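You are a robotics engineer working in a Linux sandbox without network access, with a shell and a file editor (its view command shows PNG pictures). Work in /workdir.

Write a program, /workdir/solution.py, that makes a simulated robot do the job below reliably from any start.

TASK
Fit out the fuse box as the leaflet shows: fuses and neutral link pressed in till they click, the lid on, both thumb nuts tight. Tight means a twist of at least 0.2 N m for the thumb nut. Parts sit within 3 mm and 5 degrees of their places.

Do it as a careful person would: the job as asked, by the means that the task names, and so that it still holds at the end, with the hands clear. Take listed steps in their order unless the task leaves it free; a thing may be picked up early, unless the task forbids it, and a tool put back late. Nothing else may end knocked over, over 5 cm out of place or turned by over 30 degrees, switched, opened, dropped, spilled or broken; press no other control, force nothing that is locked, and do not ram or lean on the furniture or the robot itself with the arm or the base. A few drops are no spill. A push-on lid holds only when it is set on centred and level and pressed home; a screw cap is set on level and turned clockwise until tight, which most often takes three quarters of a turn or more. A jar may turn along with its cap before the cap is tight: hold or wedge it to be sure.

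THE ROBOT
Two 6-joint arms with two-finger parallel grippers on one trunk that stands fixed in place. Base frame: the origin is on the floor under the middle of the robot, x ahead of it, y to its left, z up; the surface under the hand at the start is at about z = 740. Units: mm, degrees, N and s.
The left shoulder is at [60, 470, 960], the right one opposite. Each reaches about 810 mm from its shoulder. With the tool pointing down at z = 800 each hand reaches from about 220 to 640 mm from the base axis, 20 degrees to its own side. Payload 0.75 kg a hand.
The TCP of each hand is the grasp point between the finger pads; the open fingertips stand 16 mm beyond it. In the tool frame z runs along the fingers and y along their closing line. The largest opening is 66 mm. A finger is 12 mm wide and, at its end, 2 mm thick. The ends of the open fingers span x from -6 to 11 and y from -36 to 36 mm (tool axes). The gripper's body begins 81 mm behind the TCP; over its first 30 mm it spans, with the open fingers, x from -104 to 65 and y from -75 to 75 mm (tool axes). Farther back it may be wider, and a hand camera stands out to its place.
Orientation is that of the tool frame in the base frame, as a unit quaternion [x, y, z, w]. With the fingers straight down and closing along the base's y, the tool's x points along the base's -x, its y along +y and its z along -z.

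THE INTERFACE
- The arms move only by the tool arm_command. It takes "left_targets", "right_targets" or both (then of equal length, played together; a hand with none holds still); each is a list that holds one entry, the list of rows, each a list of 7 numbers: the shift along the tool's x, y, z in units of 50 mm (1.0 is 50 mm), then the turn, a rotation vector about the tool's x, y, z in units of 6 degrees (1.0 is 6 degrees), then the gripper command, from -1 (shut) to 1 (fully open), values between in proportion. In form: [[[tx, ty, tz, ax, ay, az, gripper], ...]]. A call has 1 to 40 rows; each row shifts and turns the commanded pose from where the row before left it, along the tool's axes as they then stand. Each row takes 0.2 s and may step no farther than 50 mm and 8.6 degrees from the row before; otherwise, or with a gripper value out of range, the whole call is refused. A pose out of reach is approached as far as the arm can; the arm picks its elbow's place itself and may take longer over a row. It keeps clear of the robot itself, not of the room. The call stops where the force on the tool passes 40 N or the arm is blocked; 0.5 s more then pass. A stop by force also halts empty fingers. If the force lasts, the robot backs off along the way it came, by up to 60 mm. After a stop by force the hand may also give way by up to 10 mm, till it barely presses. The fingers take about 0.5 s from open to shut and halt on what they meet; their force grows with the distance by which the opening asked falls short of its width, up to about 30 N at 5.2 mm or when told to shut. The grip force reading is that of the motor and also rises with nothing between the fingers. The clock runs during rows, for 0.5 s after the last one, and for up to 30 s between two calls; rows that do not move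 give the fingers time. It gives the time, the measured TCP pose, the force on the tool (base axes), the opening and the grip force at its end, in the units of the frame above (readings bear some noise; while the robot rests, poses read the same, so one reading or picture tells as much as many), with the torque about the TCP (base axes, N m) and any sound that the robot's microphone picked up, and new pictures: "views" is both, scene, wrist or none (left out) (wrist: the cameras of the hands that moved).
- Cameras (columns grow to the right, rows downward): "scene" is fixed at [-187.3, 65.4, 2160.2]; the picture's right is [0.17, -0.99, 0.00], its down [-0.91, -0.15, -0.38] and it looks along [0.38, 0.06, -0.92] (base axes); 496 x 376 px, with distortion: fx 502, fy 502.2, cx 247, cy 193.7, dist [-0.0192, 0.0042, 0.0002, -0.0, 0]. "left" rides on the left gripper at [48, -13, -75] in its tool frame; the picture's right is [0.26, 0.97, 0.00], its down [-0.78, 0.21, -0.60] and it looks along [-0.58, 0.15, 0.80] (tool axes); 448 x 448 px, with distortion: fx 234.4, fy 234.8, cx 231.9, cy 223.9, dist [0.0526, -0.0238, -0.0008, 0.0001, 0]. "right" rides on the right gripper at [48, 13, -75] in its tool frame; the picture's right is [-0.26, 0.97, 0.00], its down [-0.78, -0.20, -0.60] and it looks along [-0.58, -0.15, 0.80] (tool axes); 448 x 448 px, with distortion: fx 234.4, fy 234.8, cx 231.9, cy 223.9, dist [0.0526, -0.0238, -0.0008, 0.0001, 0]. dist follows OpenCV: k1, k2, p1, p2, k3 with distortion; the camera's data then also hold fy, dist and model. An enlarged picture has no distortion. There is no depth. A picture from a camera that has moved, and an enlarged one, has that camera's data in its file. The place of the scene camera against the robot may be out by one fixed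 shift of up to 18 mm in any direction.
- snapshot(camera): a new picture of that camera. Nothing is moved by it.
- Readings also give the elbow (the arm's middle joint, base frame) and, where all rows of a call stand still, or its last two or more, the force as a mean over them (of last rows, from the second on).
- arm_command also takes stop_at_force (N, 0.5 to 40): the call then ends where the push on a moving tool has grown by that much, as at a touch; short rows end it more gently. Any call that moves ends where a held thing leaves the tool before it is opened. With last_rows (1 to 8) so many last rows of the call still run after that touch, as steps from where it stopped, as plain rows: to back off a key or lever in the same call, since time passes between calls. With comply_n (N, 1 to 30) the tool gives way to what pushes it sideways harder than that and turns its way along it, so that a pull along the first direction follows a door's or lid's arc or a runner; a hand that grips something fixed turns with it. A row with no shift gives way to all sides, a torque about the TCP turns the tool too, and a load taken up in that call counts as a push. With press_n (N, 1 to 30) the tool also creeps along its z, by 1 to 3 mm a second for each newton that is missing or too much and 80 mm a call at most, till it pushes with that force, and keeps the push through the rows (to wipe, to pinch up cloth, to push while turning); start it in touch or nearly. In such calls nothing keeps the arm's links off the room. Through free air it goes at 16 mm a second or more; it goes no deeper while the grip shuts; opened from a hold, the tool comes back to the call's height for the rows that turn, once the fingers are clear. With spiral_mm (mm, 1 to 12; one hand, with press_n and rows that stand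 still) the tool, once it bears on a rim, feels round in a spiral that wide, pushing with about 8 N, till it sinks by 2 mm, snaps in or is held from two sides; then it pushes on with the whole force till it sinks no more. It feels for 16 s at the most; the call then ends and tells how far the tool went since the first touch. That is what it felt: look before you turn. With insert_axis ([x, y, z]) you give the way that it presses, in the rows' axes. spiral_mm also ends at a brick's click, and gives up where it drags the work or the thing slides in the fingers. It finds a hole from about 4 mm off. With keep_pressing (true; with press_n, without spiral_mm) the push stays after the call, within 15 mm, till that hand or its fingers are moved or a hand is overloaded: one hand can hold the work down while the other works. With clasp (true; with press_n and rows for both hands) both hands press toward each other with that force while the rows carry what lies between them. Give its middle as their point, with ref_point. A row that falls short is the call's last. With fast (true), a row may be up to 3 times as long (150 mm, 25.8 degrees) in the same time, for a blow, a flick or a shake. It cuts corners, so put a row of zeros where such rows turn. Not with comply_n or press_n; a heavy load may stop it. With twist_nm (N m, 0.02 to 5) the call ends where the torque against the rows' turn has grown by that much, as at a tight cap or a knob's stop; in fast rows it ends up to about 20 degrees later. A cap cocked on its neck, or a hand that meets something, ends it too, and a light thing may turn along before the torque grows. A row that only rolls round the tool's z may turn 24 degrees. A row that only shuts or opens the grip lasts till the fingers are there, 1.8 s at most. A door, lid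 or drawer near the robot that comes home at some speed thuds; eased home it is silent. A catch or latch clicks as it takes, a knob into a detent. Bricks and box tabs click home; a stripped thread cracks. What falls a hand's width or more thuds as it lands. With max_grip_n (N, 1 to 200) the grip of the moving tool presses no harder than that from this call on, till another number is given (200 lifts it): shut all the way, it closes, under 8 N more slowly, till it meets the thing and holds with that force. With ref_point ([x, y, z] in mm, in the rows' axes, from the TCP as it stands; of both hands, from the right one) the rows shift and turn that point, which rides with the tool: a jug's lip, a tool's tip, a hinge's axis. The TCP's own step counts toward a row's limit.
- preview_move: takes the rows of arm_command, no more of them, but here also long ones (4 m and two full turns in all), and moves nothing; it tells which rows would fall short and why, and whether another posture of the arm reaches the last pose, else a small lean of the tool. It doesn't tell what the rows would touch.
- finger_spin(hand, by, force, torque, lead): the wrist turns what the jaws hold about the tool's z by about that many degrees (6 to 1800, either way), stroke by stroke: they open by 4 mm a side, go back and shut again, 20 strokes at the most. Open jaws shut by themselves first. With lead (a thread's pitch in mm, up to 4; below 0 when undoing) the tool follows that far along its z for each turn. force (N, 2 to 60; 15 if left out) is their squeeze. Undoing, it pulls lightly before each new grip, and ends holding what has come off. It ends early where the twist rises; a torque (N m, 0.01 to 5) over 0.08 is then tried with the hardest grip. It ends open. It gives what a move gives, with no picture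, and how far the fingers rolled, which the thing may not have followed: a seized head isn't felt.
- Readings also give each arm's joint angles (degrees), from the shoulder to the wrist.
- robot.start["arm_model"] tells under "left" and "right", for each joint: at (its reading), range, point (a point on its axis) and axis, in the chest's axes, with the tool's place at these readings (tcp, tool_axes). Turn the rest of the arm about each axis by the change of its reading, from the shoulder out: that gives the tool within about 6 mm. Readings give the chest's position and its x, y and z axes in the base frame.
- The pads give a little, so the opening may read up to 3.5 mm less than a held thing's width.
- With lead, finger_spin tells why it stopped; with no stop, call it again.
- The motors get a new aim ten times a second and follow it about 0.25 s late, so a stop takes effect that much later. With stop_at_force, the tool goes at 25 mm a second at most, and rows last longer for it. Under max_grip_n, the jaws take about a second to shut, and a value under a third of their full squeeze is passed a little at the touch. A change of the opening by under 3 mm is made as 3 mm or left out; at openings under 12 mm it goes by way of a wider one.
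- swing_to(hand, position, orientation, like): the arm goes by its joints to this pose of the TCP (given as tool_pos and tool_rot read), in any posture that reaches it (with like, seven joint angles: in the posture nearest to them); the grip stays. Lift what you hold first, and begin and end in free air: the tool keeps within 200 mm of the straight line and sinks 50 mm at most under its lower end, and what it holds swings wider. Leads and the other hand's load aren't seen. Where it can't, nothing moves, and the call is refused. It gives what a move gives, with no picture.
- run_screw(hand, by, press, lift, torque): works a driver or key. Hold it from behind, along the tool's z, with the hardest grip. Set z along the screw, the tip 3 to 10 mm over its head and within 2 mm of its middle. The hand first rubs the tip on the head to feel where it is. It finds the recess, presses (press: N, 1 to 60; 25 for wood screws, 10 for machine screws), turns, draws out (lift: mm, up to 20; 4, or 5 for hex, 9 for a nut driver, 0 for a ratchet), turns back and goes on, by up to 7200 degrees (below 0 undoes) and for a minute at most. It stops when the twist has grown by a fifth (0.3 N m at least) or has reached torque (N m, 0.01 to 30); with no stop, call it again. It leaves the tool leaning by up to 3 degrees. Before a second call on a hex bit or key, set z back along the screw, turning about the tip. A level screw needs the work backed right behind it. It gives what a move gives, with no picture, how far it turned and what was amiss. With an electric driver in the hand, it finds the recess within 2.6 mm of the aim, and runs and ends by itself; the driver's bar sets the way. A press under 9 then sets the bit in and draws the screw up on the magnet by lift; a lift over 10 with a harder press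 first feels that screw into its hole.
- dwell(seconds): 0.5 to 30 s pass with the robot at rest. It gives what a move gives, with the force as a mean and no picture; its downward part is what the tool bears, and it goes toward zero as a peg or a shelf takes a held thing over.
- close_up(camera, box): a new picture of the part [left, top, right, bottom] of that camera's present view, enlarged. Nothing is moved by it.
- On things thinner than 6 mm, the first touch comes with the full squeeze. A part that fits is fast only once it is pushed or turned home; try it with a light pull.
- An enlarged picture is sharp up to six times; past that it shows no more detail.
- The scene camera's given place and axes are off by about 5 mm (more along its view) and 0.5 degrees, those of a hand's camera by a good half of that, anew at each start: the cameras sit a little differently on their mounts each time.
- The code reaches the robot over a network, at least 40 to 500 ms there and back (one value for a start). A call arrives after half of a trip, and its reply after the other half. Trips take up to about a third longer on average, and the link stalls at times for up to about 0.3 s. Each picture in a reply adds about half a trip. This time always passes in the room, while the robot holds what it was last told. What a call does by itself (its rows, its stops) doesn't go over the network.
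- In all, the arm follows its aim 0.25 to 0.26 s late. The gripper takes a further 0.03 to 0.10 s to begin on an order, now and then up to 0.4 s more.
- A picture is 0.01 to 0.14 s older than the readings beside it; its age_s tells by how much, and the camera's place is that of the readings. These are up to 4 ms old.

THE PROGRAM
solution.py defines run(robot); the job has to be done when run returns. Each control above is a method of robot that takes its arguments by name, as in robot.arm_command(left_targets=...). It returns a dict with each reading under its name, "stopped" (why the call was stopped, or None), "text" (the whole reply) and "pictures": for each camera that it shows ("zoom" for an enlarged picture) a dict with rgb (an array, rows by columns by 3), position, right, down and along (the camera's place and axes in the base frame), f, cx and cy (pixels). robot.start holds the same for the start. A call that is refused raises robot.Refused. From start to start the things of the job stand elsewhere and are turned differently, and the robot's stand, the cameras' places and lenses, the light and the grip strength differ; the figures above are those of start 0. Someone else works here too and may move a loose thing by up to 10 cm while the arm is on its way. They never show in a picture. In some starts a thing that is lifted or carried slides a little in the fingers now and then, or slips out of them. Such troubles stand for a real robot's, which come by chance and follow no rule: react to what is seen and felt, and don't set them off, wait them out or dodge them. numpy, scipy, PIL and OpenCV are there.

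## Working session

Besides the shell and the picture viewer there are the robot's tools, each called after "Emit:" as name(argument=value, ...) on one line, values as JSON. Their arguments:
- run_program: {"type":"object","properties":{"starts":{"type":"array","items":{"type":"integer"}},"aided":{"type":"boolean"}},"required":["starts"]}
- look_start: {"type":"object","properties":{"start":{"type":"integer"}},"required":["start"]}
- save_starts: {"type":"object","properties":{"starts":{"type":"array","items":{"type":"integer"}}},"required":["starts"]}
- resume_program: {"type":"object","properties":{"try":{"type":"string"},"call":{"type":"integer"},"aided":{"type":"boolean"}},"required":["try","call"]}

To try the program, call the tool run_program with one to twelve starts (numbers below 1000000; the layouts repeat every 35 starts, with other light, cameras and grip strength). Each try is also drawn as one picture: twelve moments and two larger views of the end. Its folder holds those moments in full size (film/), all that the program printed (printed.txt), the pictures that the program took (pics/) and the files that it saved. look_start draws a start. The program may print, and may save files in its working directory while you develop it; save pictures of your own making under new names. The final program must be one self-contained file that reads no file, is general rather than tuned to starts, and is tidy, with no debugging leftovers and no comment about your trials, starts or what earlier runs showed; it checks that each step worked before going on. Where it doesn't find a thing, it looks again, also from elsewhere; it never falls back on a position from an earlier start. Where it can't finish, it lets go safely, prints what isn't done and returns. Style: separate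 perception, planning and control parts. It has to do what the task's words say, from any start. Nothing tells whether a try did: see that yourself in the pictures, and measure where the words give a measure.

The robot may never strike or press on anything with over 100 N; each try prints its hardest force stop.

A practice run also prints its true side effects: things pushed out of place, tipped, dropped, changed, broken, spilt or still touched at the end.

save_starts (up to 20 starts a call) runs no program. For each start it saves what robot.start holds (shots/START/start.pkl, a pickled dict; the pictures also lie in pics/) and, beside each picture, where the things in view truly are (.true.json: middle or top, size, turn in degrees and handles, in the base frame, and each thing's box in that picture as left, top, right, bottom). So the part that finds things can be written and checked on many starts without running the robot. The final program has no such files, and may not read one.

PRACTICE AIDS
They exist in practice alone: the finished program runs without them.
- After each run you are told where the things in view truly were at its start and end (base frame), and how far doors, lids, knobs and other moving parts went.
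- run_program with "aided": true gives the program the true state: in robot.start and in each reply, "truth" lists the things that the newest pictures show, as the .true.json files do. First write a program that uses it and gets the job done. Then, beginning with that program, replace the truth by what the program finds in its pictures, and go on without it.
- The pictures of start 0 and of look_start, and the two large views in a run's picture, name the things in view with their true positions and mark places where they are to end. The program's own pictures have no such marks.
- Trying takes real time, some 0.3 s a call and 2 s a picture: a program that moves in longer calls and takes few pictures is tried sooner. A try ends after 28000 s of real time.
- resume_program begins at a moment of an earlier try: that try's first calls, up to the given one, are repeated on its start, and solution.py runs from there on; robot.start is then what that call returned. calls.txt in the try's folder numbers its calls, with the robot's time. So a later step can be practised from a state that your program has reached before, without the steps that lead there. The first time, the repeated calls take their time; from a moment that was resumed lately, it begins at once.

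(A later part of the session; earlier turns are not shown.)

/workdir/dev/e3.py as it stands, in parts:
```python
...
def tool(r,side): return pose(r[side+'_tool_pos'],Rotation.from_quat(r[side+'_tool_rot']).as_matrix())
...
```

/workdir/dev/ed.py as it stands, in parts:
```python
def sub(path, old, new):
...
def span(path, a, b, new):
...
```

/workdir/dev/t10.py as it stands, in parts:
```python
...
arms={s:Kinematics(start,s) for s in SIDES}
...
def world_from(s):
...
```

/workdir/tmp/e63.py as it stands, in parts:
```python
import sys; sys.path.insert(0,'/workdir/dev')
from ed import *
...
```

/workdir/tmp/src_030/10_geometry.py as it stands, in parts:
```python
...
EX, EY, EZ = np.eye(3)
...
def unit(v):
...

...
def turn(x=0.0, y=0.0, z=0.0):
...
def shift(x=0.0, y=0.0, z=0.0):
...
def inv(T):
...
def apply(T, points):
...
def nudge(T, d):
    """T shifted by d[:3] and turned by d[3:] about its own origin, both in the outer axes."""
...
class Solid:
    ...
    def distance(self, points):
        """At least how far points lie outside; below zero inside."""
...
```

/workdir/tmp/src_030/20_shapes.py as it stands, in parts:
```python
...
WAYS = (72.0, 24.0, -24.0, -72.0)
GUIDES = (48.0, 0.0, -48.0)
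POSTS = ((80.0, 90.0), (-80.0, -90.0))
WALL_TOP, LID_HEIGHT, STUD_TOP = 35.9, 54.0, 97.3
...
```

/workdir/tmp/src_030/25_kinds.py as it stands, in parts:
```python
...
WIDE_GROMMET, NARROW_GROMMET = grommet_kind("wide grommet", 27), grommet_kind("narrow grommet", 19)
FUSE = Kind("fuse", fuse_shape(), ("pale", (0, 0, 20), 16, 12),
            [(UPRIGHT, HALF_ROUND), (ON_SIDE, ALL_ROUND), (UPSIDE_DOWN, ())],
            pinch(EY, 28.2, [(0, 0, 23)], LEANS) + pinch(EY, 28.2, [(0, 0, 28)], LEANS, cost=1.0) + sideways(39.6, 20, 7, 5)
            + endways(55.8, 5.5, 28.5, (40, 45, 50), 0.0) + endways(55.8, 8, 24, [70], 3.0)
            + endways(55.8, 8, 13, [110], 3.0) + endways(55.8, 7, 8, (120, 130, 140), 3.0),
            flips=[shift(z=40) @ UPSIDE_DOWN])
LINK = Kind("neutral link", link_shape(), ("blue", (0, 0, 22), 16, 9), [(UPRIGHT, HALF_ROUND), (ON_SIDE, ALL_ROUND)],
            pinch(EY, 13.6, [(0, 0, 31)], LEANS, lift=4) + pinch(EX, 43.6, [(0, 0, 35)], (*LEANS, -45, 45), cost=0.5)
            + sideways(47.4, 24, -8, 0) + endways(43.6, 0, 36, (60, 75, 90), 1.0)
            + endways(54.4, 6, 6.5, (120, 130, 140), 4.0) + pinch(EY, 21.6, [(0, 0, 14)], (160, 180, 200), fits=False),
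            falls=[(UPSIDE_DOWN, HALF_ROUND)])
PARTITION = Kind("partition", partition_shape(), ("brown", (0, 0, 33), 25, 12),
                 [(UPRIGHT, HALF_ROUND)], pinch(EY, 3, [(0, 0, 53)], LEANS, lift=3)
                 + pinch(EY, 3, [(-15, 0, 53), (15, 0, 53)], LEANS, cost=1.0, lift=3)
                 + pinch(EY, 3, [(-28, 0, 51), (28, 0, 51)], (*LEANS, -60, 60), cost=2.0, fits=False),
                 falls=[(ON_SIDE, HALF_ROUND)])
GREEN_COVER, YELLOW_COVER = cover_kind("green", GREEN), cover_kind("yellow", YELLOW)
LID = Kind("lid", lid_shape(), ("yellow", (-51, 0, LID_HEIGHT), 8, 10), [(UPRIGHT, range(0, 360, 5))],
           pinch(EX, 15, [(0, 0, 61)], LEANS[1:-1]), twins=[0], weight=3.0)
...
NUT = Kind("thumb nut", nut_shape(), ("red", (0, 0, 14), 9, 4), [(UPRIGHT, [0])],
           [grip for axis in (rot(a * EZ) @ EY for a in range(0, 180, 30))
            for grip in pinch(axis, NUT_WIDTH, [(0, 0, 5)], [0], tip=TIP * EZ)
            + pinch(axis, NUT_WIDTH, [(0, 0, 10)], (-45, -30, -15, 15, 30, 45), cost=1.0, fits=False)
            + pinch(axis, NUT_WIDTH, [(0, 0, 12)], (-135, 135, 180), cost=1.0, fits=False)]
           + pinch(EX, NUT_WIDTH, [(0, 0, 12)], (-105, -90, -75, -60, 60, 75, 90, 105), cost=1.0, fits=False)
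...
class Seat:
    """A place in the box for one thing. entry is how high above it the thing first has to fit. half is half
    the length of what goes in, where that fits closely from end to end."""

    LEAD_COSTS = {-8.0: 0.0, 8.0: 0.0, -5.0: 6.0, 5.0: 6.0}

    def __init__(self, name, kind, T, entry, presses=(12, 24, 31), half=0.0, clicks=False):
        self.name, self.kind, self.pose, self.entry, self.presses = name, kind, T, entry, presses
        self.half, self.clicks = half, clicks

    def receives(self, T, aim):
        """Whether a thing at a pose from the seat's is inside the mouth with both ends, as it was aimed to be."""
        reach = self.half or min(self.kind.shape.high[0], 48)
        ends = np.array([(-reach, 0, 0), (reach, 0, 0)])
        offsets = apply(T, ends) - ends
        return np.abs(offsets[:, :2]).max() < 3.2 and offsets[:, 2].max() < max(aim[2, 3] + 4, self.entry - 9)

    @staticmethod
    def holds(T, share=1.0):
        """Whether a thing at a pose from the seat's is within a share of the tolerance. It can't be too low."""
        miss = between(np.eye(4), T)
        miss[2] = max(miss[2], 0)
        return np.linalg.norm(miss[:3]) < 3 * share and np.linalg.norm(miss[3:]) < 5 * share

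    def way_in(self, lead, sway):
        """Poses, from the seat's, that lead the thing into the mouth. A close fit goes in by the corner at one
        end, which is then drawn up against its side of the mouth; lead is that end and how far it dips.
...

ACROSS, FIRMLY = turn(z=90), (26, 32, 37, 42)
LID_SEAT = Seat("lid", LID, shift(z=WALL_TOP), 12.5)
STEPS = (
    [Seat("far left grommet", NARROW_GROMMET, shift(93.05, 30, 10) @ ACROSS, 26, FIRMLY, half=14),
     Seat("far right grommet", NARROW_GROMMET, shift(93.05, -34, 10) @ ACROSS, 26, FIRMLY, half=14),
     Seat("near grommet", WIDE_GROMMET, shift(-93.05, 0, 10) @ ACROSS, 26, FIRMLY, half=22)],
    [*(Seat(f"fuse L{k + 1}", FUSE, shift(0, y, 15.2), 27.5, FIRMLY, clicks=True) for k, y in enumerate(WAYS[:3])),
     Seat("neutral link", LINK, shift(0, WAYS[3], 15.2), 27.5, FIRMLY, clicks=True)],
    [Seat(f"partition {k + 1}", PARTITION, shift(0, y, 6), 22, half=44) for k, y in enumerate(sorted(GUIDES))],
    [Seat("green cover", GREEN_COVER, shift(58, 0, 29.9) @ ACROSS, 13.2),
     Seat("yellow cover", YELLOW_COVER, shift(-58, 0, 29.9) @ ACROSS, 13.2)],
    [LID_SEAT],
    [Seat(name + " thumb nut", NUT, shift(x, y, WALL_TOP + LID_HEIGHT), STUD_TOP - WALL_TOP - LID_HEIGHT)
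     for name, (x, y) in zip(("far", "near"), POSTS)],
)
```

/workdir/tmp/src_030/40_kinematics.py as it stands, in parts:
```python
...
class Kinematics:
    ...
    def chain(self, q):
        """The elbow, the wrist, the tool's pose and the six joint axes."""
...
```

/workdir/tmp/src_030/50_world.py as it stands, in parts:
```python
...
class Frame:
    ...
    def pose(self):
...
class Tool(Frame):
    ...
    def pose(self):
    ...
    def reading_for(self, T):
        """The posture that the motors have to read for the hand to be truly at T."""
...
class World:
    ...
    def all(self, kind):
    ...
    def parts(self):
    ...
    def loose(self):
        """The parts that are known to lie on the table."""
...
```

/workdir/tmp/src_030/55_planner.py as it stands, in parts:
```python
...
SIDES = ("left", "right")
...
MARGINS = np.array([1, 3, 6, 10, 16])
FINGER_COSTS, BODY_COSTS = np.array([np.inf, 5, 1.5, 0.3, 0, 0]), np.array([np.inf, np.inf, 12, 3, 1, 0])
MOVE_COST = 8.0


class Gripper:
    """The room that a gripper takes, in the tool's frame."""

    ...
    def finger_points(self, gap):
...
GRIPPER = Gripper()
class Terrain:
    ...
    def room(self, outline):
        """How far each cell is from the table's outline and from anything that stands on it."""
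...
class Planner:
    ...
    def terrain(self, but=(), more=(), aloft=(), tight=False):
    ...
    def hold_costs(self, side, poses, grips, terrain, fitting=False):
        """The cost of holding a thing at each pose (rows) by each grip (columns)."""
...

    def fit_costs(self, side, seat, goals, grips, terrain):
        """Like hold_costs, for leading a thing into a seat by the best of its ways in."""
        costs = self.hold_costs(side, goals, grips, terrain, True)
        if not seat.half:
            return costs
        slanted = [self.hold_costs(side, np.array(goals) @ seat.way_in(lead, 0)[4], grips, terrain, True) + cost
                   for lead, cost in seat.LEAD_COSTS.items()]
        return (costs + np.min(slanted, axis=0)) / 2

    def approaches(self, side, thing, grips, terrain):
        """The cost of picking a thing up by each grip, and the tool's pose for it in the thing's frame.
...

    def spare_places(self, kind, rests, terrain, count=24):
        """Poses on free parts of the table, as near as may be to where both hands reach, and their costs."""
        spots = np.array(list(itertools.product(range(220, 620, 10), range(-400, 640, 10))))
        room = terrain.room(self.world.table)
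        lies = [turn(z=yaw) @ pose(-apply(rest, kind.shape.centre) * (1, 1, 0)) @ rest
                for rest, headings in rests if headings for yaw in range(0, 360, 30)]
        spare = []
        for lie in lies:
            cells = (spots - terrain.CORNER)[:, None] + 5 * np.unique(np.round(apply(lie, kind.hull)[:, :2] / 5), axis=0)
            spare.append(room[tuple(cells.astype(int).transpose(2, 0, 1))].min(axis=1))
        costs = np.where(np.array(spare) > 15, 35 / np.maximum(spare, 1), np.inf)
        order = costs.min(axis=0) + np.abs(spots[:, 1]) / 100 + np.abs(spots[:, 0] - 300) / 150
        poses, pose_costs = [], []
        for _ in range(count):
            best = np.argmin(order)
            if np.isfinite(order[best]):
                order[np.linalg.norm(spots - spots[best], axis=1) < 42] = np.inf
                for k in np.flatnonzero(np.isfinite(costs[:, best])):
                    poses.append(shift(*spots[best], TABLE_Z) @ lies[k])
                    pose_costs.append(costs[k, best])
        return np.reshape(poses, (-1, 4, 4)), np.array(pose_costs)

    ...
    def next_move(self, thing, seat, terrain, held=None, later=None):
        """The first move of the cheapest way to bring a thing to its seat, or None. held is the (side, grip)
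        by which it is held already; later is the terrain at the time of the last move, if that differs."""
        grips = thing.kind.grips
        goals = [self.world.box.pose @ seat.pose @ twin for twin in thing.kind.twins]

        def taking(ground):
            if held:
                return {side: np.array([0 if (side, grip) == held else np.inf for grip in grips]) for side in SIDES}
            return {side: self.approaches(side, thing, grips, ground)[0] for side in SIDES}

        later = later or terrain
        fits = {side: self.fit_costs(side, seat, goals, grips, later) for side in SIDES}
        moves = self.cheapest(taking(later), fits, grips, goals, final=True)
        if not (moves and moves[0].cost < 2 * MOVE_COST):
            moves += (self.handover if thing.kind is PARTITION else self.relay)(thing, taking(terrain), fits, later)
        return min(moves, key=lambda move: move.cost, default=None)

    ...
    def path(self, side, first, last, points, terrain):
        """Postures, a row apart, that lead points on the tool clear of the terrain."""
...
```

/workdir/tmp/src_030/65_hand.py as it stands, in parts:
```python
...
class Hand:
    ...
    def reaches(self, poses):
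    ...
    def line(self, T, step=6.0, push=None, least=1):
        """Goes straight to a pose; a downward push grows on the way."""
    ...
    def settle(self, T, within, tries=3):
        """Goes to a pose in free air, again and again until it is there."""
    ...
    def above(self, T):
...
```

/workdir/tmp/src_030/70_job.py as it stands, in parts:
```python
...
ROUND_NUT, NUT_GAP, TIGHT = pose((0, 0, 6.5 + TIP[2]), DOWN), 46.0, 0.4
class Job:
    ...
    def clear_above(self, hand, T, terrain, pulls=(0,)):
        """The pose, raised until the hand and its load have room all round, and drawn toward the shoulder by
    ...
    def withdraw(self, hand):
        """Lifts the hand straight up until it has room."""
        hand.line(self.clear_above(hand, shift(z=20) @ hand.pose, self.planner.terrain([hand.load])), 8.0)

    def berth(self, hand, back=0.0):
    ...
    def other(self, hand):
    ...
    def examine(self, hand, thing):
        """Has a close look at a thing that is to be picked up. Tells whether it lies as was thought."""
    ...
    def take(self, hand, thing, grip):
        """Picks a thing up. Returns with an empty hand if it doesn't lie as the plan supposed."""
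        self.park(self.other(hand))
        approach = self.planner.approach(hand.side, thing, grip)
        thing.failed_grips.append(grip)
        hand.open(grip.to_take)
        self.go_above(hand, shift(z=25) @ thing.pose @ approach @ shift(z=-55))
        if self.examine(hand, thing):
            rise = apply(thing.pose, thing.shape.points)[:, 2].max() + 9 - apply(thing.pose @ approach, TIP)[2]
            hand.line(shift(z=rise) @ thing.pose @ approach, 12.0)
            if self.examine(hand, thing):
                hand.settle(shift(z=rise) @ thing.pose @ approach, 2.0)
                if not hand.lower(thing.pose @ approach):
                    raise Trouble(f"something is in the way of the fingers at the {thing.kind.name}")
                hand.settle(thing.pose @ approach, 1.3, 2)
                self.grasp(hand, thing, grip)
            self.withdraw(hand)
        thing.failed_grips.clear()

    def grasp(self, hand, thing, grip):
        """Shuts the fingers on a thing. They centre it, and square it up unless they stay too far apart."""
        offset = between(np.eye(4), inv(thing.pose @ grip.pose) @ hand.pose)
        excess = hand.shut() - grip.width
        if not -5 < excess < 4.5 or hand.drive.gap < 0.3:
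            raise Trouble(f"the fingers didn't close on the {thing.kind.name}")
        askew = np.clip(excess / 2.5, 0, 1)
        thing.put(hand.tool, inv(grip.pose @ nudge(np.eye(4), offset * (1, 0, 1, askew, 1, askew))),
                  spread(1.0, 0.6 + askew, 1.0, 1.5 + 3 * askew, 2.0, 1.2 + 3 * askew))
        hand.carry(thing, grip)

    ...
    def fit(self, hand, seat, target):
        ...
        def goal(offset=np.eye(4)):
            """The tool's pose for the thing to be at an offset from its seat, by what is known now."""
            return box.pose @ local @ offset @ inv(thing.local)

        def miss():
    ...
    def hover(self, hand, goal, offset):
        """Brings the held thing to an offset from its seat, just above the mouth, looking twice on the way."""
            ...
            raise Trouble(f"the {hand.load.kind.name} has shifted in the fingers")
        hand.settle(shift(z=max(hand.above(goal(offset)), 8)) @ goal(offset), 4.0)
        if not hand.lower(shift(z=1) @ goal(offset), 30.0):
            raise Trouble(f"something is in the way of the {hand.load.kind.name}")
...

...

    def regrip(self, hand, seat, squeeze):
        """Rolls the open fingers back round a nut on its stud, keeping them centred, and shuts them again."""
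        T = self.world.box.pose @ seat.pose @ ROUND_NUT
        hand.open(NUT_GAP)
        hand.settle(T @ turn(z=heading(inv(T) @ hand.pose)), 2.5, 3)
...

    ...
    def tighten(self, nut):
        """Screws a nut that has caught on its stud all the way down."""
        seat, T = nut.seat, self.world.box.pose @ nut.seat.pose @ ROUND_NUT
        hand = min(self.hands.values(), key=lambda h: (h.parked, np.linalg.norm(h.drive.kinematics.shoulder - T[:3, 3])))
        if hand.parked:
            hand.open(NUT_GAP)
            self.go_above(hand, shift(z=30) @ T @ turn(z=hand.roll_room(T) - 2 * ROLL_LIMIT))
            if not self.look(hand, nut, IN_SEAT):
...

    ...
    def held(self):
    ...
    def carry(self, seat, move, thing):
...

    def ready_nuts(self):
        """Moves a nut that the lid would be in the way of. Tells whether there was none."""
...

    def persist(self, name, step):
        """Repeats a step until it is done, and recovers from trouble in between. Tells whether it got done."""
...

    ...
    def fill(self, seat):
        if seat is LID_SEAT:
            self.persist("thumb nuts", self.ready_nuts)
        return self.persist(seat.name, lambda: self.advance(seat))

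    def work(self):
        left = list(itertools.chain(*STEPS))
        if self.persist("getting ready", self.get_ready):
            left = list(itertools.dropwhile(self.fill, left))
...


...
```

```bash
cd /workdir; cat src/20_shapes.py | sed -n 1,135p; sed -n 1,110p src/10_geometry.py
```

```text
# =====================================================================================
# What the things look like. In the box's frame x points to the wall with the two narrow
# notches, y toward L1 and z up from the table. A part's origin is under its middle.
# =====================================================================================

GREY, FLOOR, CERAMIC = (140, 141, 136), (125, 122, 114), (200, 197, 186)
BRASS, COPPER, STEEL = (215, 185, 80), (185, 110, 55), (190, 190, 190)
WHITE, METAL, BLUE, BLACK = (205, 203, 195), (155, 155, 155), (40, 85, 175), (38, 38, 40)
RED, YELLOW, GREEN, ORANGE = (165, 30, 32), (195, 175, 35), (45, 150, 60), (230, 130, 30)
WOOD, SMOKE, FINGER = (110, 75, 35), (150, 162, 168), (45, 45, 47)

SIGNS = (-1, 1)
WAYS = (72.0, 24.0, -24.0, -72.0)
GUIDES = (48.0, 0.0, -48.0)
POSTS = ((80.0, 90.0), (-80.0, -90.0))
WALL_TOP, LID_HEIGHT, STUD_TOP = 35.9, 54.0, 97.3
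RACK_SLOTS = (45.0, 0.0, -45.0)


def span(sign, low, high):
    return sorted((sign * low, sign * high))


def bar(x, section, colour, weight=1.0):
    """A body along x from its cross-section, given as (y, z) pairs."""
    return Solid([(end, y, z) for end in x for y, z in section], colour, weight)


def box_shape():
    solids = [block(91.1, 102.1, (0, 6), FLOOR, 0)]
    for s in SIGNS:
        solids += [block(95, span(s, 102.1, 106), (0, WALL_TOP), GREY),
                   block(span(s, 91.1, 95), 102.1, (0, 10), GREY),
                   block((-95, -91.1), span(s, 22.6, 102.1), (10, WALL_TOP), GREY)]
        solids += [block((x - 10.7, x + 10.7), span(s, 106, 123.3), (0, 4.5), GREY, 0.4) for x in (-60, 60)]
    solids += [block((91.1, 95), y, (10, WALL_TOP), GREY) for y in ((-102.1, -48.7), (-19.3, 15.3), (44.7, 102.1))]
    for y in WAYS:
        solids.append(block(41.8, (y - 14.8, y + 14.8), (6, 15.2), CERAMIC))
        for s in SIGNS:
            solids += [block(span(s, 49.2, 66.8), (y - 7.8, y + 7.8), (6, 29.7), BRASS),
                       prism(ring(s * 58, y, 4.3, 6, 30), (29.7, 29.9), (115, 100, 85)),
                       block(span(s, 38.9, 49.2), (y - 5.8, y + 5.8), (15.2, 18.5), COPPER)]
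            jaw = ((3.4, 15.2), (6.4, 15.2), (6.4, 42.6), (5.5, 42.6), (3.4, 38.9))
            solids += [bar(span(s, 29.65, 38.9), [(y + t * a, z) for a, z in jaw], COPPER) for t in SIGNS]
    for y, s in itertools.product(GUIDES, SIGNS):
        cheek = ((1.9, 6), (4.95, 6), (4.95, 27.9), (1.9, 24.2))
        solids += [bar(span(s, 35.1, 44.55), [(y + t * a, z) for a, z in cheek], GREY, 0.5) for t in SIGNS]
        solids.append(block(span(s, 44.55, 46.8), (y - 4.95, y + 4.95), (6, 27.9), GREY, 0.5))
        if y:
            solids += [lathe(s * 58, y, ((6, 5.5), (29.9, 5.5)), (150, 151, 147), 0.4),
                       lathe(s * 58, y, ((29.9, 3.05), (40.9, 3.05), (43.1, 1.75)), (165, 166, 162), 0.4, 14)]
    for x, y in POSTS:
        solids += [lathe(x, y, ((6, 6.6), (84.7, 6.6)), (150, 151, 147)),
                   lathe(x, y, ((84.7, 2.7), (94.5, 2.7), (STUD_TOP, 2.0)), STEEL, 0.6, 14)]
    return Shape(solids, 2.5)


def blades(start):
    section = [(t * y, z) for t in SIGNS for y, z in ((3, 23.9), (3, 11), (2, 8.9))]
    return [bar(span(s, start, 39), section, WHITE) for s in SIGNS]


def fuse_shape():
    solids = [block(23.4, 14.1, (0.2, 39.8), WHITE), *blades(27.9)]
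    for s in SIGNS:
        solids += [block(span(s, 23.4, 27.9), 14.5, (0, 39.8), METAL),
                   block(span(s, 24.7, 26.5), 7, (39.8, 47.8), METAL, 0.6)]
    return Shape(solids, 1.2)


def link_shape():
    return Shape([block(27.2, 10.8, (0.3, 25.7), BLUE), block(21.8, 6.8, (25.7, 47.7), BLUE), *blades(27.2)], 1.2)


def grommet_shape(half):
    flange = ((8.8, 0), (8.8, 25.5), (3.55, 25.5), (2.45, 23), (2.45, 2.5), (3.55, 0))
    solids = [bar((-half, half), [(s * y, z) for y, z in flange], BLACK) for s in SIGNS]
    return Shape([*solids, block(half - 5, 2.4, (0, 25.5), BLACK)], 1.0)


def partition_shape():
    """Its faces mirror their surroundings at a slant, so that its lower edge is hardly to be trusted."""
    shape = Shape([block(44, 1.5, (0, 66), ORANGE)], 1.2)
    shape.weight = np.interp(shape.sample[:, 2], (0, 15), (0.15, 1.0))
    return shape


def cover_shape(colour):
    holes = [lathe(x, 0, ((7, 3.5), (7.1, 3.5)), (50, 50, 35), 1.0, 14) for x in (-48, 48)]
    return Shape([block(82, 10, (0, 7), colour), block(21.7, 5.7, (7, 23.8), colour, 0.6), *holes], 1.2)


def nut_shape():
    return Shape([lathe(0, 0, ((7.7, 13.5), (20, 13.5)), RED, 1.0, 28), lathe(0, 0, ((0, 7), (7.7, 7)), RED, 0.3),
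                  lathe(0, 0, ((20, 3.1), (20.1, 3.1)), (45, 15, 15), 1.0, 14)], 1.2)


def lid_shape():
    top = LID_HEIGHT
    solids = [block(94.9, 105.9, (0, top), SMOKE, 0.5), block(7.4, 34.7, (top, 76), WHITE)]
    solids[0].clear = True
    for radius, lift, colour in ((24.2, 0.1, (65, 65, 60)), (19.0, 0.2, (215, 195, 45))):
        corners = [(radius, 0), (-radius / 2, 0.81 * radius), (-radius / 2, -0.81 * radius)]
        solids.append(prism(np.array(corners) - (50.8, 0), (top, top + lift), colour, 2.0))
    for x, y in POSTS:
        solids += [lathe(x, y, ((top, 7.5), (top + 0.1, 7.5)), (200, 202, 200), 1.5),
                   lathe(x, y, ((top, 4.5), (top + 0.2, 4.5)), (120, 130, 140), 2.0, 16)]
    return Shape(solids, 1.6)


def rack_shape(filled=()):
    rails = [block(33.7, span(s, 2, 8.9) + np.array(y), (6, 21.8), (100, 65, 28)) for y in RACK_SLOTS for s in SIGNS]
    plates = [block(44, (y - 1.5, y + 1.5), (6, 72), ORANGE) for y in filled]
    return Shape([block(33.7, 61.8, (0, 6), WOOD), *rails, *plates], 2.0)


def finger_shape(gap):
    """Both fingers in the tool's frame. Only their fronts are true enough to be fitted."""
    sections = ((16, -0.45, 9.5, -0.4, 0.5), (-25, -14.8, 17.7, 3.4, 18.5), (-38, -20, 21, 4.5, 24),
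                (-52, -25, 30, 6, 26), (-66, -25, 28, 7, 25))
    solids = [Solid([(x, s * (gap / 2 + y), z) for z, x0, x1, y0, y1 in part for x in (x0, x1) for y in (y0, y1)],
                    FINGER, weight)
              for s in SIGNS for part, weight in ((sections[:2], 1), (sections[1:3], 0), (sections[2:], 0))]
    shape = Shape(solids, 1.0)
    shape.weight = np.where(shape.sample[:, 2] > -23, shape.weight, 1e-6)
    return shape


def leaflet_shape():
    return Shape([Solid([(x + t, y, z) for x, z in ((0, 0), (134, 265)) for t in (0, 3) for y in (-210, 210)], WHITE)], 4.0)
"""Fits out a fuse box in the leaflet's order: grommets, fuses and neutral link, partitions, terminal covers,
lid and thumb nuts.

Perception fits models of the things to the pictures and keeps their poses, and those of the hands and the
cameras, in one filter. Planning picks the hand, the grip and the path for each part. Control leads the soft
arms to true poses. The job ties them together, checks each step and repeats what went wrong.
"""

import contextlib
import itertools

import cv2
import numpy as np
from scipy.linalg import block_diag
from scipy.optimize import linear_sum_assignment
from scipy.spatial import ConvexHull
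from scipy.spatial.transform import Rotation


# =====================================================================================
# Geometry. Lengths in mm, angles in degrees; a pose is a 4 x 4 matrix.
# =====================================================================================

RAD = np.pi / 180
EX, EY, EZ = np.eye(3)
TABLE_Z = 740.0


def unit(v):
    v = np.asarray(v, float)
    return v / np.maximum(np.linalg.norm(v, axis=-1, keepdims=True), 1e-12)


def rot(vector):
    """Rotation matrix of a rotation vector."""
    return cv2.Rodrigues(np.asarray(vector, float) * RAD)[0]


def rotvec(matrix):
    return Rotation.from_matrix(matrix).as_rotvec(degrees=True)


def pose(place=(0, 0, 0), axes=None):
    T = np.eye(4)
    T[:3, 3] = place
    if axes is not None:
        T[:3, :3] = axes
    return T


def turn(x=0.0, y=0.0, z=0.0):
    return pose(axes=rot((x, y, z)))


def shift(x=0.0, y=0.0, z=0.0):
    return pose((x, y, z))


def inv(T):
    return pose(-T[:3, :3].T @ T[:3, 3], T[:3, :3].T)


def apply(T, points):
    return np.asarray(points, float) @ T[:3, :3].T + T[:3, 3]


def nudge(T, d):
    """T shifted by d[:3] and turned by d[3:] about its own origin, both in the outer axes."""
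    moved = np.array(T, float)
    moved[..., :3, :3] = rot(d[3:]) @ moved[..., :3, :3]
    moved[..., :3, 3] += d[:3]
    return moved


def between(A, B):
    """The nudge that takes pose A to pose B."""
    return np.r_[B[:3, 3] - A[:3, 3], rotvec(B[:3, :3] @ A[:3, :3].T)]


def skew(v):
    return np.array([[0, -v[2], v[1]], [v[2], 0, -v[0]], [-v[1], v[0], 0]])


def reframe(R):
    """Maps a nudge into other axes."""
    return np.kron(np.eye(2), R)


def lever(arm):
    """Maps a nudge of a body to the nudge of a point that rides on it at the end of arm."""
    M = np.eye(6)
    M[:3, 3:] = -skew(arm) * RAD
    return M


def spread(*sigmas):
    """Covariance of a nudge from six standard deviations, or from one for shifts and one for turns."""
    return np.diag(np.square(np.repeat(sigmas, 6 // len(sigmas))).astype(float))


def angle(u, v):
    return np.degrees(np.arccos(np.clip(unit(u) @ unit(v), -1, 1)))


def heading(T):
    return np.degrees(np.arctan2(T[1, 0], T[0, 0]))


class Solid:
    """A convex body of one colour. Its edges are rows of (start, end, normal, other normal)."""
```

```bash
cd /workdir; sed -n 1,215p src/50_world.py; cd dev; python3 -c "
from t10 import *
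for s in range(32):
    W=world_from(s); print(s,W.box.pose[:2,3].round(),end='; ')
print(arms['left'].hand, len(GRIPPER.body), len(GRIPPER.finger))
P=Planner(W,arms); t0=time.time(); T=P.terrain(); print(time.time()-t0)
t=W.all(FUSE)[0]; t0=time.time(); P.approaches('left',t,t.kind.grips,T); print(time.time()-t0,len(t.kind.grips))
"
```

```text
# =====================================================================================
# Perception, third layer: one Kalman filter over the poses of tools, cameras and things.
# =====================================================================================

class Belief:
    """The joint covariance of the nudges by which all frames may be wrong."""

    def __init__(self):
        self.covariance = np.zeros((0, 0))
        self.frames = []

    def admit(self, frame, covariance):
        first = len(self.covariance)
        self.covariance = block_diag(self.covariance, covariance)
        self.frames.append(frame)
        return slice(first, len(self.covariance))

    def rewrite(self, rows, slopes, noise):
        """Replaces some of the errors by a linear function of all of them, plus fresh noise."""
        cross = slopes @ self.covariance
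        self.covariance[rows], self.covariance[:, rows] = cross, cross.T
        self.covariance[rows, rows] = cross @ slopes.T + noise

    def learn(self, slopes, information, pull):
        """Takes in a measurement, in information form, of the nudge that slopes describes."""
        cross = self.covariance @ slopes.T
        gain = cross @ np.linalg.inv(np.eye(6) + information @ slopes @ cross)
        narrowed = self.covariance - gain @ information @ cross.T
        self.covariance = (narrowed + narrowed.T) / 2
        for frame in self.frames:
            frame.correct(gain[frame.rows] @ pull)


class Frame:
    """A pose on a parent frame; without a parent it is given in the base frame."""

    def __init__(self, belief, local, covariance, parent=None):
        self.belief, self.local, self.parent = belief, local, parent
        self.rows = belief.admit(self, covariance)

    @property
    def pose(self):
        return self.local if self.parent is None else self.parent.pose @ self.local

    def slopes(self):
        """The nudge of the pose, in base axes, for each error in the belief."""
        J = np.zeros((6, len(self.belief.covariance)))
        if self.parent is None:
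            J[:, self.rows] = np.eye(6)
            return J
        R = self.parent.pose[:3, :3]
        J[:, self.rows] = reframe(R)
        return J + lever(R @ self.local[:3, 3]) @ self.parent.slopes()

    def seen_from(self, other):
        """The pose in another frame, and its slopes."""
        if other is None:
            return self.pose, self.slopes()
        A, B = other.pose, self.pose
        return inv(A) @ B, reframe(A[:3, :3].T) @ (self.slopes() - lever(B[:3, 3] - A[:3, 3]) @ other.slopes())

    def correct(self, change):
        self.local = nudge(self.local, change)

    def ride(self, parent):
        """Changes the parent and keeps the pose."""
        self.local, slopes = self.seen_from(parent)
        self.parent = parent
        self.belief.rewrite(self.rows, slopes, 0)

    def put(self, parent, local, covariance):
        """Forgets what was known and starts afresh."""
        self.parent, self.local = parent, local
        self.belief.rewrite(self.rows, np.zeros((6, len(self.belief.covariance))), covariance)

    def doubt(self, covariance):
        self.belief.covariance[self.rows, self.rows] += covariance


class Tool(Frame):
    """Where a hand truly is: the motors' readings with an offset for each joint, and a small remainder
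    that changes from place to place."""

    REMAINDER = spread(1.0, 0.25)

    def __init__(self, belief, kinematics, posture):
        self.kinematics, self.posture, self.known_at = kinematics, posture, kinematics.forward(posture)
        self.offsets, self.remainder = np.zeros(6), np.zeros(6)
        super().__init__(belief, None, block_diag(spread(0.6, 0.9, 1.2, 1.5, 2.5, 1.5), self.REMAINDER))

    @property
    def pose(self):
        return nudge(self.kinematics.forward(self.posture + self.offsets), self.remainder)

    def slopes(self):
        J = np.zeros((6, len(self.belief.covariance)))
        J[:, self.rows] = np.c_[self.kinematics.jacobian(self.posture + self.offsets), np.eye(6)]
        return J

    def correct(self, change):
        self.offsets, self.remainder = self.offsets + change[:6], self.remainder + change[6:]

    def doubt(self, covariance):
        super().doubt(block_diag(np.zeros((6, 6)), covariance))

    def read(self, posture):
        """Takes a new reading; the farther the hand has gone, the less is known of the remainder."""
        self.posture, T = posture, self.kinematics.forward(posture)
        distance = np.linalg.norm(between(self.known_at, T) * (1, 1, 1, 3, 3, 3))
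        if distance > 10:
            kept = np.exp(-(distance / 130) ** 2)
            rows = slice(self.rows.start + 6, self.rows.stop)
            self.belief.rewrite(rows, kept * np.eye(len(self.belief.covariance))[rows], (1 - kept ** 2) * self.REMAINDER)
            self.remainder, self.known_at = kept * self.remainder, T

    def reading_for(self, T):
        """The posture that the motors have to read for the hand to be truly at T."""
        return self.kinematics.inverse(nudge(T, -self.remainder)) - self.offsets


class Thing(Frame):
    def __init__(self, belief, kind):
        super().__init__(belief, np.eye(4), np.zeros((6, 6)))
        self.kind, self.shape = kind, kind.shape
        self.known, self.fallen, self.seat, self.failed_grips = False, False, None, []

    def rest(self):
        """Takes in that the thing lies on the table."""
        information = np.diag(np.square([0, 0, 1 / 0.3, 1 / 0.15, 1 / 0.15, 0]))
        self.belief.learn(self.slopes(), information, information @ between(self.pose, self.kind.settled(self.pose)))
        self.local = self.kind.settled(self.local)


SEARCH_ORDER = ([LEAFLET], [RACK], [BOX], [GREEN_COVER], [YELLOW_COVER], [LID], [LINK], [NUT] * 2, [FUSE] * 3,
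                [WIDE_GROMMET, NARROW_GROMMET, NARROW_GROMMET])
SEEN, SURE, PLAIN, FEW_POINTS, SURPRISE = 0.4, 0.6, 0.75, 25, 20.0


class World:
    def __init__(self):
        self.belief = Belief()
        self.groups = [[Thing(self.belief, kind) for kind in kinds] for kinds in SEARCH_ORDER]
        self.things = sum(self.groups, []) + [Thing(self.belief, PARTITION) for _ in RACK_SLOTS]
        self.box, self.rack = self.all(BOX)[0], self.all(RACK)[0]
        self.overhead = Frame(self.belief, np.eye(4), np.zeros((6, 6)))
        self.table, self.refuted = None, []

    def all(self, kind):
        return [thing for thing in self.things if thing.kind is kind]

    def parts(self):
        return [thing for thing in self.things if thing.kind.grips]

    def loose(self):
        """The parts that are known to lie on the table."""
        return [thing for thing in self.parts() if thing.known and thing.parent is None]

    def bodies(self, but=()):
        return [(thing.shape, thing.pose) for thing in self.things if thing.known and thing not in but]

    def match(self, view, camera, frame, shape, others, leeway=np.zeros((6, 6))):
        """Looks for a frame's shape in a picture. leeway is a covariance by which it may have moved."""
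        guess, slopes = frame.seen_from(camera)
        own = slopes[:, frame.rows][:, :6]
        covariance = 2.5 * slopes @ self.belief.covariance @ slopes.T + own @ leeway @ own.T + spread(0.7, 0.5)
        into = inv(camera.pose)
        return search(view, shape, guess, covariance, [(other, into @ T) for other, T in others])

    def accept(self, view, camera, frame, shape, fit, allow=None):
        """Lets the filter learn from a fit, which can be no truer than the shape that was fitted. If the fit
        is a surprise, allow is called first, to widen the doubt that can explain it."""
        middle = apply(fit.pose, shape.centre)
        distance, ray = np.linalg.norm(middle), unit(middle)
        flaw = 0.25 / shape.radius
        floor = spread(0.15 + 0.4 * distance / view.f, flaw / RAD)
        floor[:3, :3] += np.outer(ray, ray) * (flaw * distance) ** 2
        arm = lever(fit.pose[:3, 3] - middle)
        soften = np.linalg.inv(np.eye(6) + fit.information @ arm @ floor @ arm.T)
        guess, slopes = frame.seen_from(camera)
        information = soften @ fit.information
        pull = information @ between(guess, fit.pose) + soften @ fit.pull
        expected = information + information @ slopes @ self.belief.covariance @ slopes.T @ information
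        if allow and pull @ np.linalg.solve(expected + 1e-6 * np.eye(6), pull) > SURPRISE:
            allow()
        self.belief.learn(slopes, information, pull)

    def locate(self, view, camera, thing, hands=(), leeway=None):
        """The best fit of a thing in a picture. With a leeway it is also sought where it may have shifted to."""
        others = self.bodies(but=[thing]) + list(hands)
        fit = self.match(view, camera, thing, thing.shape, others)
        if leeway is not None and fit.count >= FEW_POINTS and fit.support < PLAIN:
            moved = self.match(view, camera, thing, thing.shape, others, leeway)
            if moved.count >= FEW_POINTS and moved.merit > fit.merit + (0.06 if fit.support < SURE else 0.11):
                return moved
        return fit

    def update(self, view, camera, thing, fit, leeway=None):
        """Learns from a fit of a thing. A surprise is put down to the leeway, or for the box to the arm."""
        def allow():
            if thing is not self.box:
                thing.doubt(spread(2, 2) if leeway is None else leeway)
            elif camera.parent:
                camera.parent.doubt(spread(2, 0.5))

        self.accept(view, camera, thing, thing.shape, fit, allow)

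    def observe(self, view, camera, thing, hands=(), leeway=None):
        """Updates a thing from a picture. True if it was seen, False if it is missing, None if it is out of
        sight. Without a leeway the thing is only a landmark, and is passed over unless it is clearly seen."""
        fit = self.locate(view, camera, thing, hands, leeway)
        if fit.count < FEW_POINTS:
            return None
        least = 0.75 * SEEN if thing is self.box else 1.3 * SEEN if leeway is None else SEEN
0 [423. 250.]; 1 [423. 100.]; 2 [423. 200.]; 3 [423. 250.]; 4 [423. 200.]; 5 [473. 100.]; 6 [423. 250.]; 7 [423. 200.]; 8 [423. 150.]; 9 [423. 250.]; 10 [423. 200.]; 11 [423. 100.]; 12 [423. 100.]; 13 [473. 200.]; 14 [423. 250.]; 15 [423. 200.]; 16 [423. 100.]; 17 [423. 150.]; 18 [373. 300.]; 19 [473. 250.]; 20 [423. 200.]; 21 [423. 100.]; 22 [473. 250.]; 23 [423. 150.]; 24 [473. 150.]; 25 [423. 100.]; 26 [473. 250.]; 27 [473.  50.]; 28 [423. 100.]; 29 [423. 150.]; 30 [473. 150.]; 31 [423. 100.]; 199.72766458355235 687 237
0.0778055191040039
0.0025238990783691406 128
```

```bash
cd /workdir; cat dev/ed.py; cat > tmp/e200.py <<'EOF'
import sys; sys.path.insert(0,'/workdir/dev')
from ed import *
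K='/workdir/src/25_kinds.py'; P='/workdir/src/55_planner.py'; J='/workdir/src/70_job.py'
sub(K,'''    the length of what goes in, where that fits closely from end to end."""''',
'''    the length of what goes in, where that fits closely from end to end. play is by how many degrees the hand
    may lean at most, if it doesn't reach there otherwise."""''')
sub(K,'''presses=(12, 24, 31), half=0.0, clicks=False):''','''presses=(12, 24, 31), half=0.0, clicks=False, play=0):''')
sub(K,'''self.half, self.clicks = half, clicks''','''self.half, self.clicks, self.play = half, clicks, play''')
span(K,'''ACROSS, FIRMLY = turn(z=90)''',None,'''ACROSS, FIRMLY = turn(z=90), (26, 32, 37, 42)
SEATS = [
    Seat("far left grommet", NARROW_GROMMET, shift(93.05, 30, 10) @ ACROSS, 26, FIRMLY, half=14, play=8),
    Seat("far right grommet", NARROW_GROMMET, shift(93.05, -34, 10) @ ACROSS, 26, FIRMLY, half=14, play=8),
    Seat("near grommet", WIDE_GROMMET, shift(-93.05, 0, 10) @ ACROSS, 26, FIRMLY, half=22, play=8),
    *(Seat(f"fuse L{k + 1}", FUSE, shift(0, y, 15.2), 27.5, FIRMLY, clicks=True) for k, y in enumerate(WAYS[:3])),
    Seat("neutral link", LINK, shift(0, WAYS[3], 15.2), 27.5, FIRMLY, clicks=True),
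    *(Seat(f"partition {k + 1}", PARTITION, shift(0, y, 6), 22, half=44) for k, y in enumerate(sorted(GUIDES))),
    Seat("green cover", GREEN_COVER, shift(58, 0, 29.9) @ ACROSS, 13.2),
    Seat("yellow cover", YELLOW_COVER, shift(-58, 0, 29.9) @ ACROSS, 13.2),
    Seat("lid", LID, shift(z=WALL_TOP), 12.5),
    *(Seat(name + " thumb nut", NUT, shift(x, y, WALL_TOP + LID_HEIGHT), STUD_TOP - WALL_TOP - LID_HEIGHT, play=6)
      for name, (x, y) in zip(("far", "near"), POSTS)),
]
''')
sub(P,'''MOVE_COST = 8.0
''','''MOVE_COST = 8.0
SKEWS = np.outer((0, -14, 14), EZ)
TIGHT_SKEWS = np.array([skew for skew in itertools.product((0, -5, 5, -10, 10), (0, -5, 5, -10, 10), (0, -7, 7, -14, 14))
                        if np.linalg.norm(skew) < 18])
''')
span(P,'''    def fit_costs(self''','''    def spare_places(''','''    def tilts(self, side, seat):
        """Nudges, a degree apart, that lean a thing toward a hand's shoulder as far as its seat has play."""
        T = self.world.box.pose @ seat.pose
        axis = unit(np.cross(EZ, self.arms[side].shoulder - T[:3, 3]))
        if seat.half:
            axis = T[:3, 0] * np.sign(T[:3, 0] @ axis)
        return np.outer(np.arange(seat.play + 1), np.r_[0, 0, 0, axis])

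    def fit_costs(self, side, seat, goals, grips, terrain):
        """Like hold_costs, for leading a thing into a seat by the best of its ways in."""
        options = []
        for tilt in self.tilts(side, seat)[:None if terrain.tight else 1]:
            costs = self.hold_costs(side, nudge(goals, tilt), grips, terrain, True)
            if seat.half:
                slanted = [self.hold_costs(side, nudge(goals @ seat.way_in(lead, 0)[4], tilt), grips, terrain, True) + cost
                           for lead, cost in seat.LEAD_COSTS.items()]
                costs = (costs + np.min(slanted, axis=0)) / 2
            options.append(costs + 2 * np.linalg.norm(tilt))
        return np.min(options, axis=0)

    def approaches(self, side, thing, grips, terrain):
        """The cost of picking a thing up by each grip, and the tool's pose for it in the thing's frame.
        If need be, a small thing on the table is approached askew, for the fingers to square it up."""
        middle, skews = apply(thing.pose, thing.shape.centre), TIGHT_SKEWS if terrain.tight else SKEWS
        skews = skews if thing.parent is None and thing.shape.radius < 60 else skews[:1]
        poses = np.array([shift(*middle) @ turn(*skew) @ shift(*-middle) @ thing.pose for skew in skews])
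        tools = inv(thing.pose) @ poses[:, None] @ np.array([grip.pose for grip in grips])
        costs = self.hold_costs(side, poses, grips, terrain) + np.linalg.norm(skews * (1.1, 1.1, 0.8), axis=1)[:, None]
        for skew, grip in np.argwhere(np.isfinite(costs) & skews.any(axis=1)[:, None]):
            fingers = apply(tools[skew, grip], GRIPPER.finger_points(grips[grip].to_take))
            clearance = min(solid.distance(fingers).min() for solid in thing.shape.solids)
            costs[skew, grip] += FINGER_COSTS[np.sum(clearance > MARGINS)]
        costs += [5 * sum(np.allclose(grip.pose[:3, 2:], other.pose[:3, 2:], atol=0.1) for other in thing.failed_grips)
                  for grip in grips]
        return costs.min(axis=0), tools[costs.argmin(axis=0), np.arange(len(grips))]

    def approach(self, side, thing, grip, otherwise):
        """The tool's pose in a thing's frame for picking it up by a grip, if there is one."""
        for tight in (False, True):
            (cost,), (T,) = self.approaches(side, thing, [grip], self.terrain([thing], tight=tight))
            if np.isfinite(cost):
                return T
        return otherwise

''')
sub(P,'''        goals = [self.world.box.pose @ seat.pose @ twin for twin in thing.kind.twins]
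''','''        goals = self.world.box.pose @ seat.pose @ np.array(thing.kind.twins)
''')
sub(P,'''    @staticmethod
    def cheapest(''','''    def filled(self, seats):
        return [(seat.kind.shape.solids, self.world.box.pose @ seat.pose) for seat in seats]

    def pick_cost(self, thing, seats):
        """What it will cost to pick a thing up once some seats are filled."""
        kinds = [seat.kind for seat in seats]
        gone = [part for part in self.world.parts() if part.seat is None and part.kind in kinds]
        for tight in (False, True):
            terrain = self.terrain([thing, *gone], self.filled(seats), tight=tight)
            cost = min(self.approaches(side, thing, thing.kind.grips, terrain)[0].min() for side in SIDES)
            if np.isfinite(cost):
                break
        return cost + 2 * MOVE_COST * tight

    def early_move(self, thing, seats):
        """The move that fetches a thing if it will be harder to get at from now on, or None. Its own seat is the
        last of the seats that are to be filled."""
        before = seats[:-1]
        late = self.pick_cost(thing, before)
        now = self.pick_cost(thing, []) if late > 6 else late
        if now < late - 3 and all(now < self.pick_cost(thing, before[:k]) - 0.5 for k in range(1, len(before))):
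            for tight in (False, True):
                later = self.terrain([thing], self.filled(before), tight=tight)
                move = self.next_move(thing, seats[-1], self.terrain([thing], tight=tight), later=later)
                if move:
                    return None if move.final else move
        return None

    @staticmethod
    def cheapest(''')
sub(J,'''        """Lifts the hand straight up until it has room."""
        hand.line(self.clear_above(hand, shift(z=20) @ hand.pose, self.planner.terrain([hand.load])), 8.0)
''','''        """Lifts the hand until it has room: straight up, unless that is out of reach."""
        T, terrain = shift(z=20) @ hand.pose, self.planner.terrain([hand.load])
        hand.line(self.clear_above(hand, T, terrain, [0] if hand.reaches(T) else range(3, 70, 3)), 8.0)

    def within_reach(self, hand, seat, T, grip):
        """The tool's pose for holding a thing at a pose by its seat, leaning no more than the arm needs."""
        tools = np.array([nudge(T, tilt) @ grip for tilt in self.planner.tilts(hand.side, seat)])
        postures = hand.tool.reading_for(tools[:-1])
        return tools[np.argmax(np.r_[(postures[:, 1] < 67.5) & (postures[:, 2] > 28), True])]
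''')
sub(J,'''        approach = self.planner.approach(hand.side, thing, grip)
        thing.failed_grips.append(grip)
''','''        approach = self.planner.approach(hand.side, thing, grip, grip.pose)
        thing.failed_grips.append(grip)
''')
sub(J,'''        if self.examine(hand, thing):
            rise =''','''        if self.examine(hand, thing):
            approach = self.planner.approach(hand.side, thing, grip, approach)
            rise =''')
sub(J,'''        if not -5 < excess < 4.5 or hand.drive.gap < 0.3:''','''        if not -5 < excess < 4.5 + 0.15 * np.hypot(offset[3], offset[5]) or hand.drive.gap < 0.3:''')
sub(J,'''            return box.pose @ local @ offset @ inv(thing.local)
''','''            return self.within_reach(hand, seat, box.pose @ local @ offset, inv(thing.local))
''')
sub(J,'''        hand.settle(shift(z=max(hand.above(goal(offset)), 8)) @ goal(offset), 4.0)
''','''        hand.settle(goal(shift(z=max(hand.above(goal(offset)), 8)) @ offset), 4.0)
''')
sub(J,'''    def regrip(self, hand, seat, squeeze):
        """Rolls the open fingers back round a nut on its stud, keeping them centred, and shuts them again."""
        T = self.world.box.pose @ seat.pose @ ROUND_NUT
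''','''    def regrip(self, hand, seat, squeeze):
        """Rolls the open fingers back round a nut on its stud, keeping them centred, and shuts them again."""
        T = self.within_reach(hand, seat, self.world.box.pose @ seat.pose, ROUND_NUT)
''')
sub(J,'''        seat, T = nut.seat, self.world.box.pose @ nut.seat.pose @ ROUND_NUT
        hand = min(self.hands.values(), key=lambda h: (h.parked, np.linalg.norm(h.drive.kinematics.shoulder - T[:3, 3])))
        if hand.parked:
''','''        seat, T = nut.seat, self.world.box.pose @ nut.seat.pose
        hand = min(self.hands.values(), key=lambda h: (h.parked, np.linalg.norm(h.drive.kinematics.shoulder - T[:3, 3])))
        if hand.parked:
            T = self.within_reach(hand, seat, T, ROUND_NUT)
''')
span(J,'''    def ready_nuts(self):''','''    def persist(''','''    def look_ahead(self, seats):
        """Fetches a thing that the filling of the next seats would shut in. Tells whether there was none."""
        for thing in () if self.held() else self.world.loose():
            last = max((k for k, seat in enumerate(seats) if seat.kind is thing.kind), default=0)
            move = last and self.planner.early_move(thing, seats[:last + 1])
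            if move:
                self.carry(seats[last], move, thing)
                return False
        return True

''')
sub(J,'''        if seat is LID_SEAT:
            self.persist("thumb nuts", self.ready_nuts)
''','''        self.persist("looking ahead", lambda: self.look_ahead(SEATS[SEATS.index(seat):]))
''')
sub(J,'''        left = list(itertools.chain(*STEPS))
''','''        left = SEATS
''')
EOF
python3 tmp/e200.py; grep -n "STEPS\|LID_SEAT" src/* dev/*.py | cut -c1-150
```

```text
def sub(path, old, new):
    path='/workdir/'+path; s=open(path).read(); assert s.count(old)==1, (path, s.count(old), old); open(path,'w').write(s.replace(old,new))
def span(path, a, b, new):
    path='/workdir/'+path; s=open(path).read(); i=s.index(a); j=s.index(b,i) if b else len(s); open(path,'w').write(s[:i]+new+s[j:])
src/25_kinds.py:168:LID_SEAT = Seat("lid", LID, shift(z=WALL_TOP), 12.5)
src/25_kinds.py:169:STEPS = (
src/25_kinds.py:178:    [LID_SEAT],
src/70_job.py:509:        lidded = [(LID.shape.solids, world.box.pose @ LID_SEAT.pose)]
src/70_job.py:510:        for nut, seat in zip(world.all(NUT), STEPS[-1]):
src/70_job.py:557:        if seat is LID_SEAT:
src/70_job.py:562:        left = list(itertools.chain(*STEPS))
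dev/ck.py:11:    for s in itertools.chain(*STEPS): c['seat:' + s.name] = s
dev/ck.py:19:SEATS={s.name:s for s in itertools.chain(*STEPS)}
dev/dry.py:52:        G=min((box@s.pose@tw for s in sum(STEPS,[]) if s.kind is t.kind for tw in t.kind.twins),key=lambda G:np.linalg.norm(between(P,G)
dev/harness.py:12:    for s in itertools.chain(*STEPS): c['seat:' + s.name] = s
dev/t10.py:35:    for seat in sum(STEPS,[]):
dev/t13.py:16:    order=sum(STEPS,[]); seat=[x for x in order if x.kind is kind][0]
dev/t13.py:18:    more=[(PARTITION.shape.solids,W.box.pose@x.pose) for x in STEPS[2]] if kind is NUT else []
dev/t22.py:2:s=int(sys.argv[1]); W=world_from(s); P=Planner(W,arms); SE={x.name:x for x in sum(STEPS,[])}; seat=SE[sys.argv[2]]
dev/t28.py:5:SE={x.name:x for x in sum(STEPS,[])}
dev/why.py:25:SEATS={s.name:s for s in sum(STEPS,[])}Traceback (most recent call last):
  File "/workdir/tmp/e200.py", line 4, in <module>
    sub(K,'''    the length of what goes in, where that fits closely from end to end."""''',
    ~~~^^^^^^^^^^^^^^^^^^^^^^^^^^^^^^^^^^^^^^^^^^^^^^^^^^^^^^^^^^^^^^^^^^^^^^^^^^^^^^^^^^^^^
    '''    the length of what goes in, where that fits closely from end to end. play is by how many degrees the hand
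    ^^^^^^^^^^^^^^^^^^^^^^^^^^^^^^^^^^^^^^^^^^^^^^^^^^^^^^^^^^^^^^^^^^^^^^^^^^^^^^^^^^^^^^^^^^^^^^^^^^^^^^^^^^^^^^^^
        may lean at most, if it doesn't reach there otherwise."""''')
        ^^^^^^^^^^^^^^^^^^^^^^^^^^^^^^^^^^^^^^^^^^^^^^^^^^^^^^^^^^^^^
  File "/workdir/dev/ed.py", line 2, in sub
    path='/workdir/'+path; s=open(path).read(); assert s.count(old)==1, (path, s.count(old), old); open(path,'w').write(s.replace(old,new))
                             ~~~~^^^^^^
FileNotFoundError: [Errno 2] No such file or directory: '/workdir//workdir/src/25_kinds.py'
```

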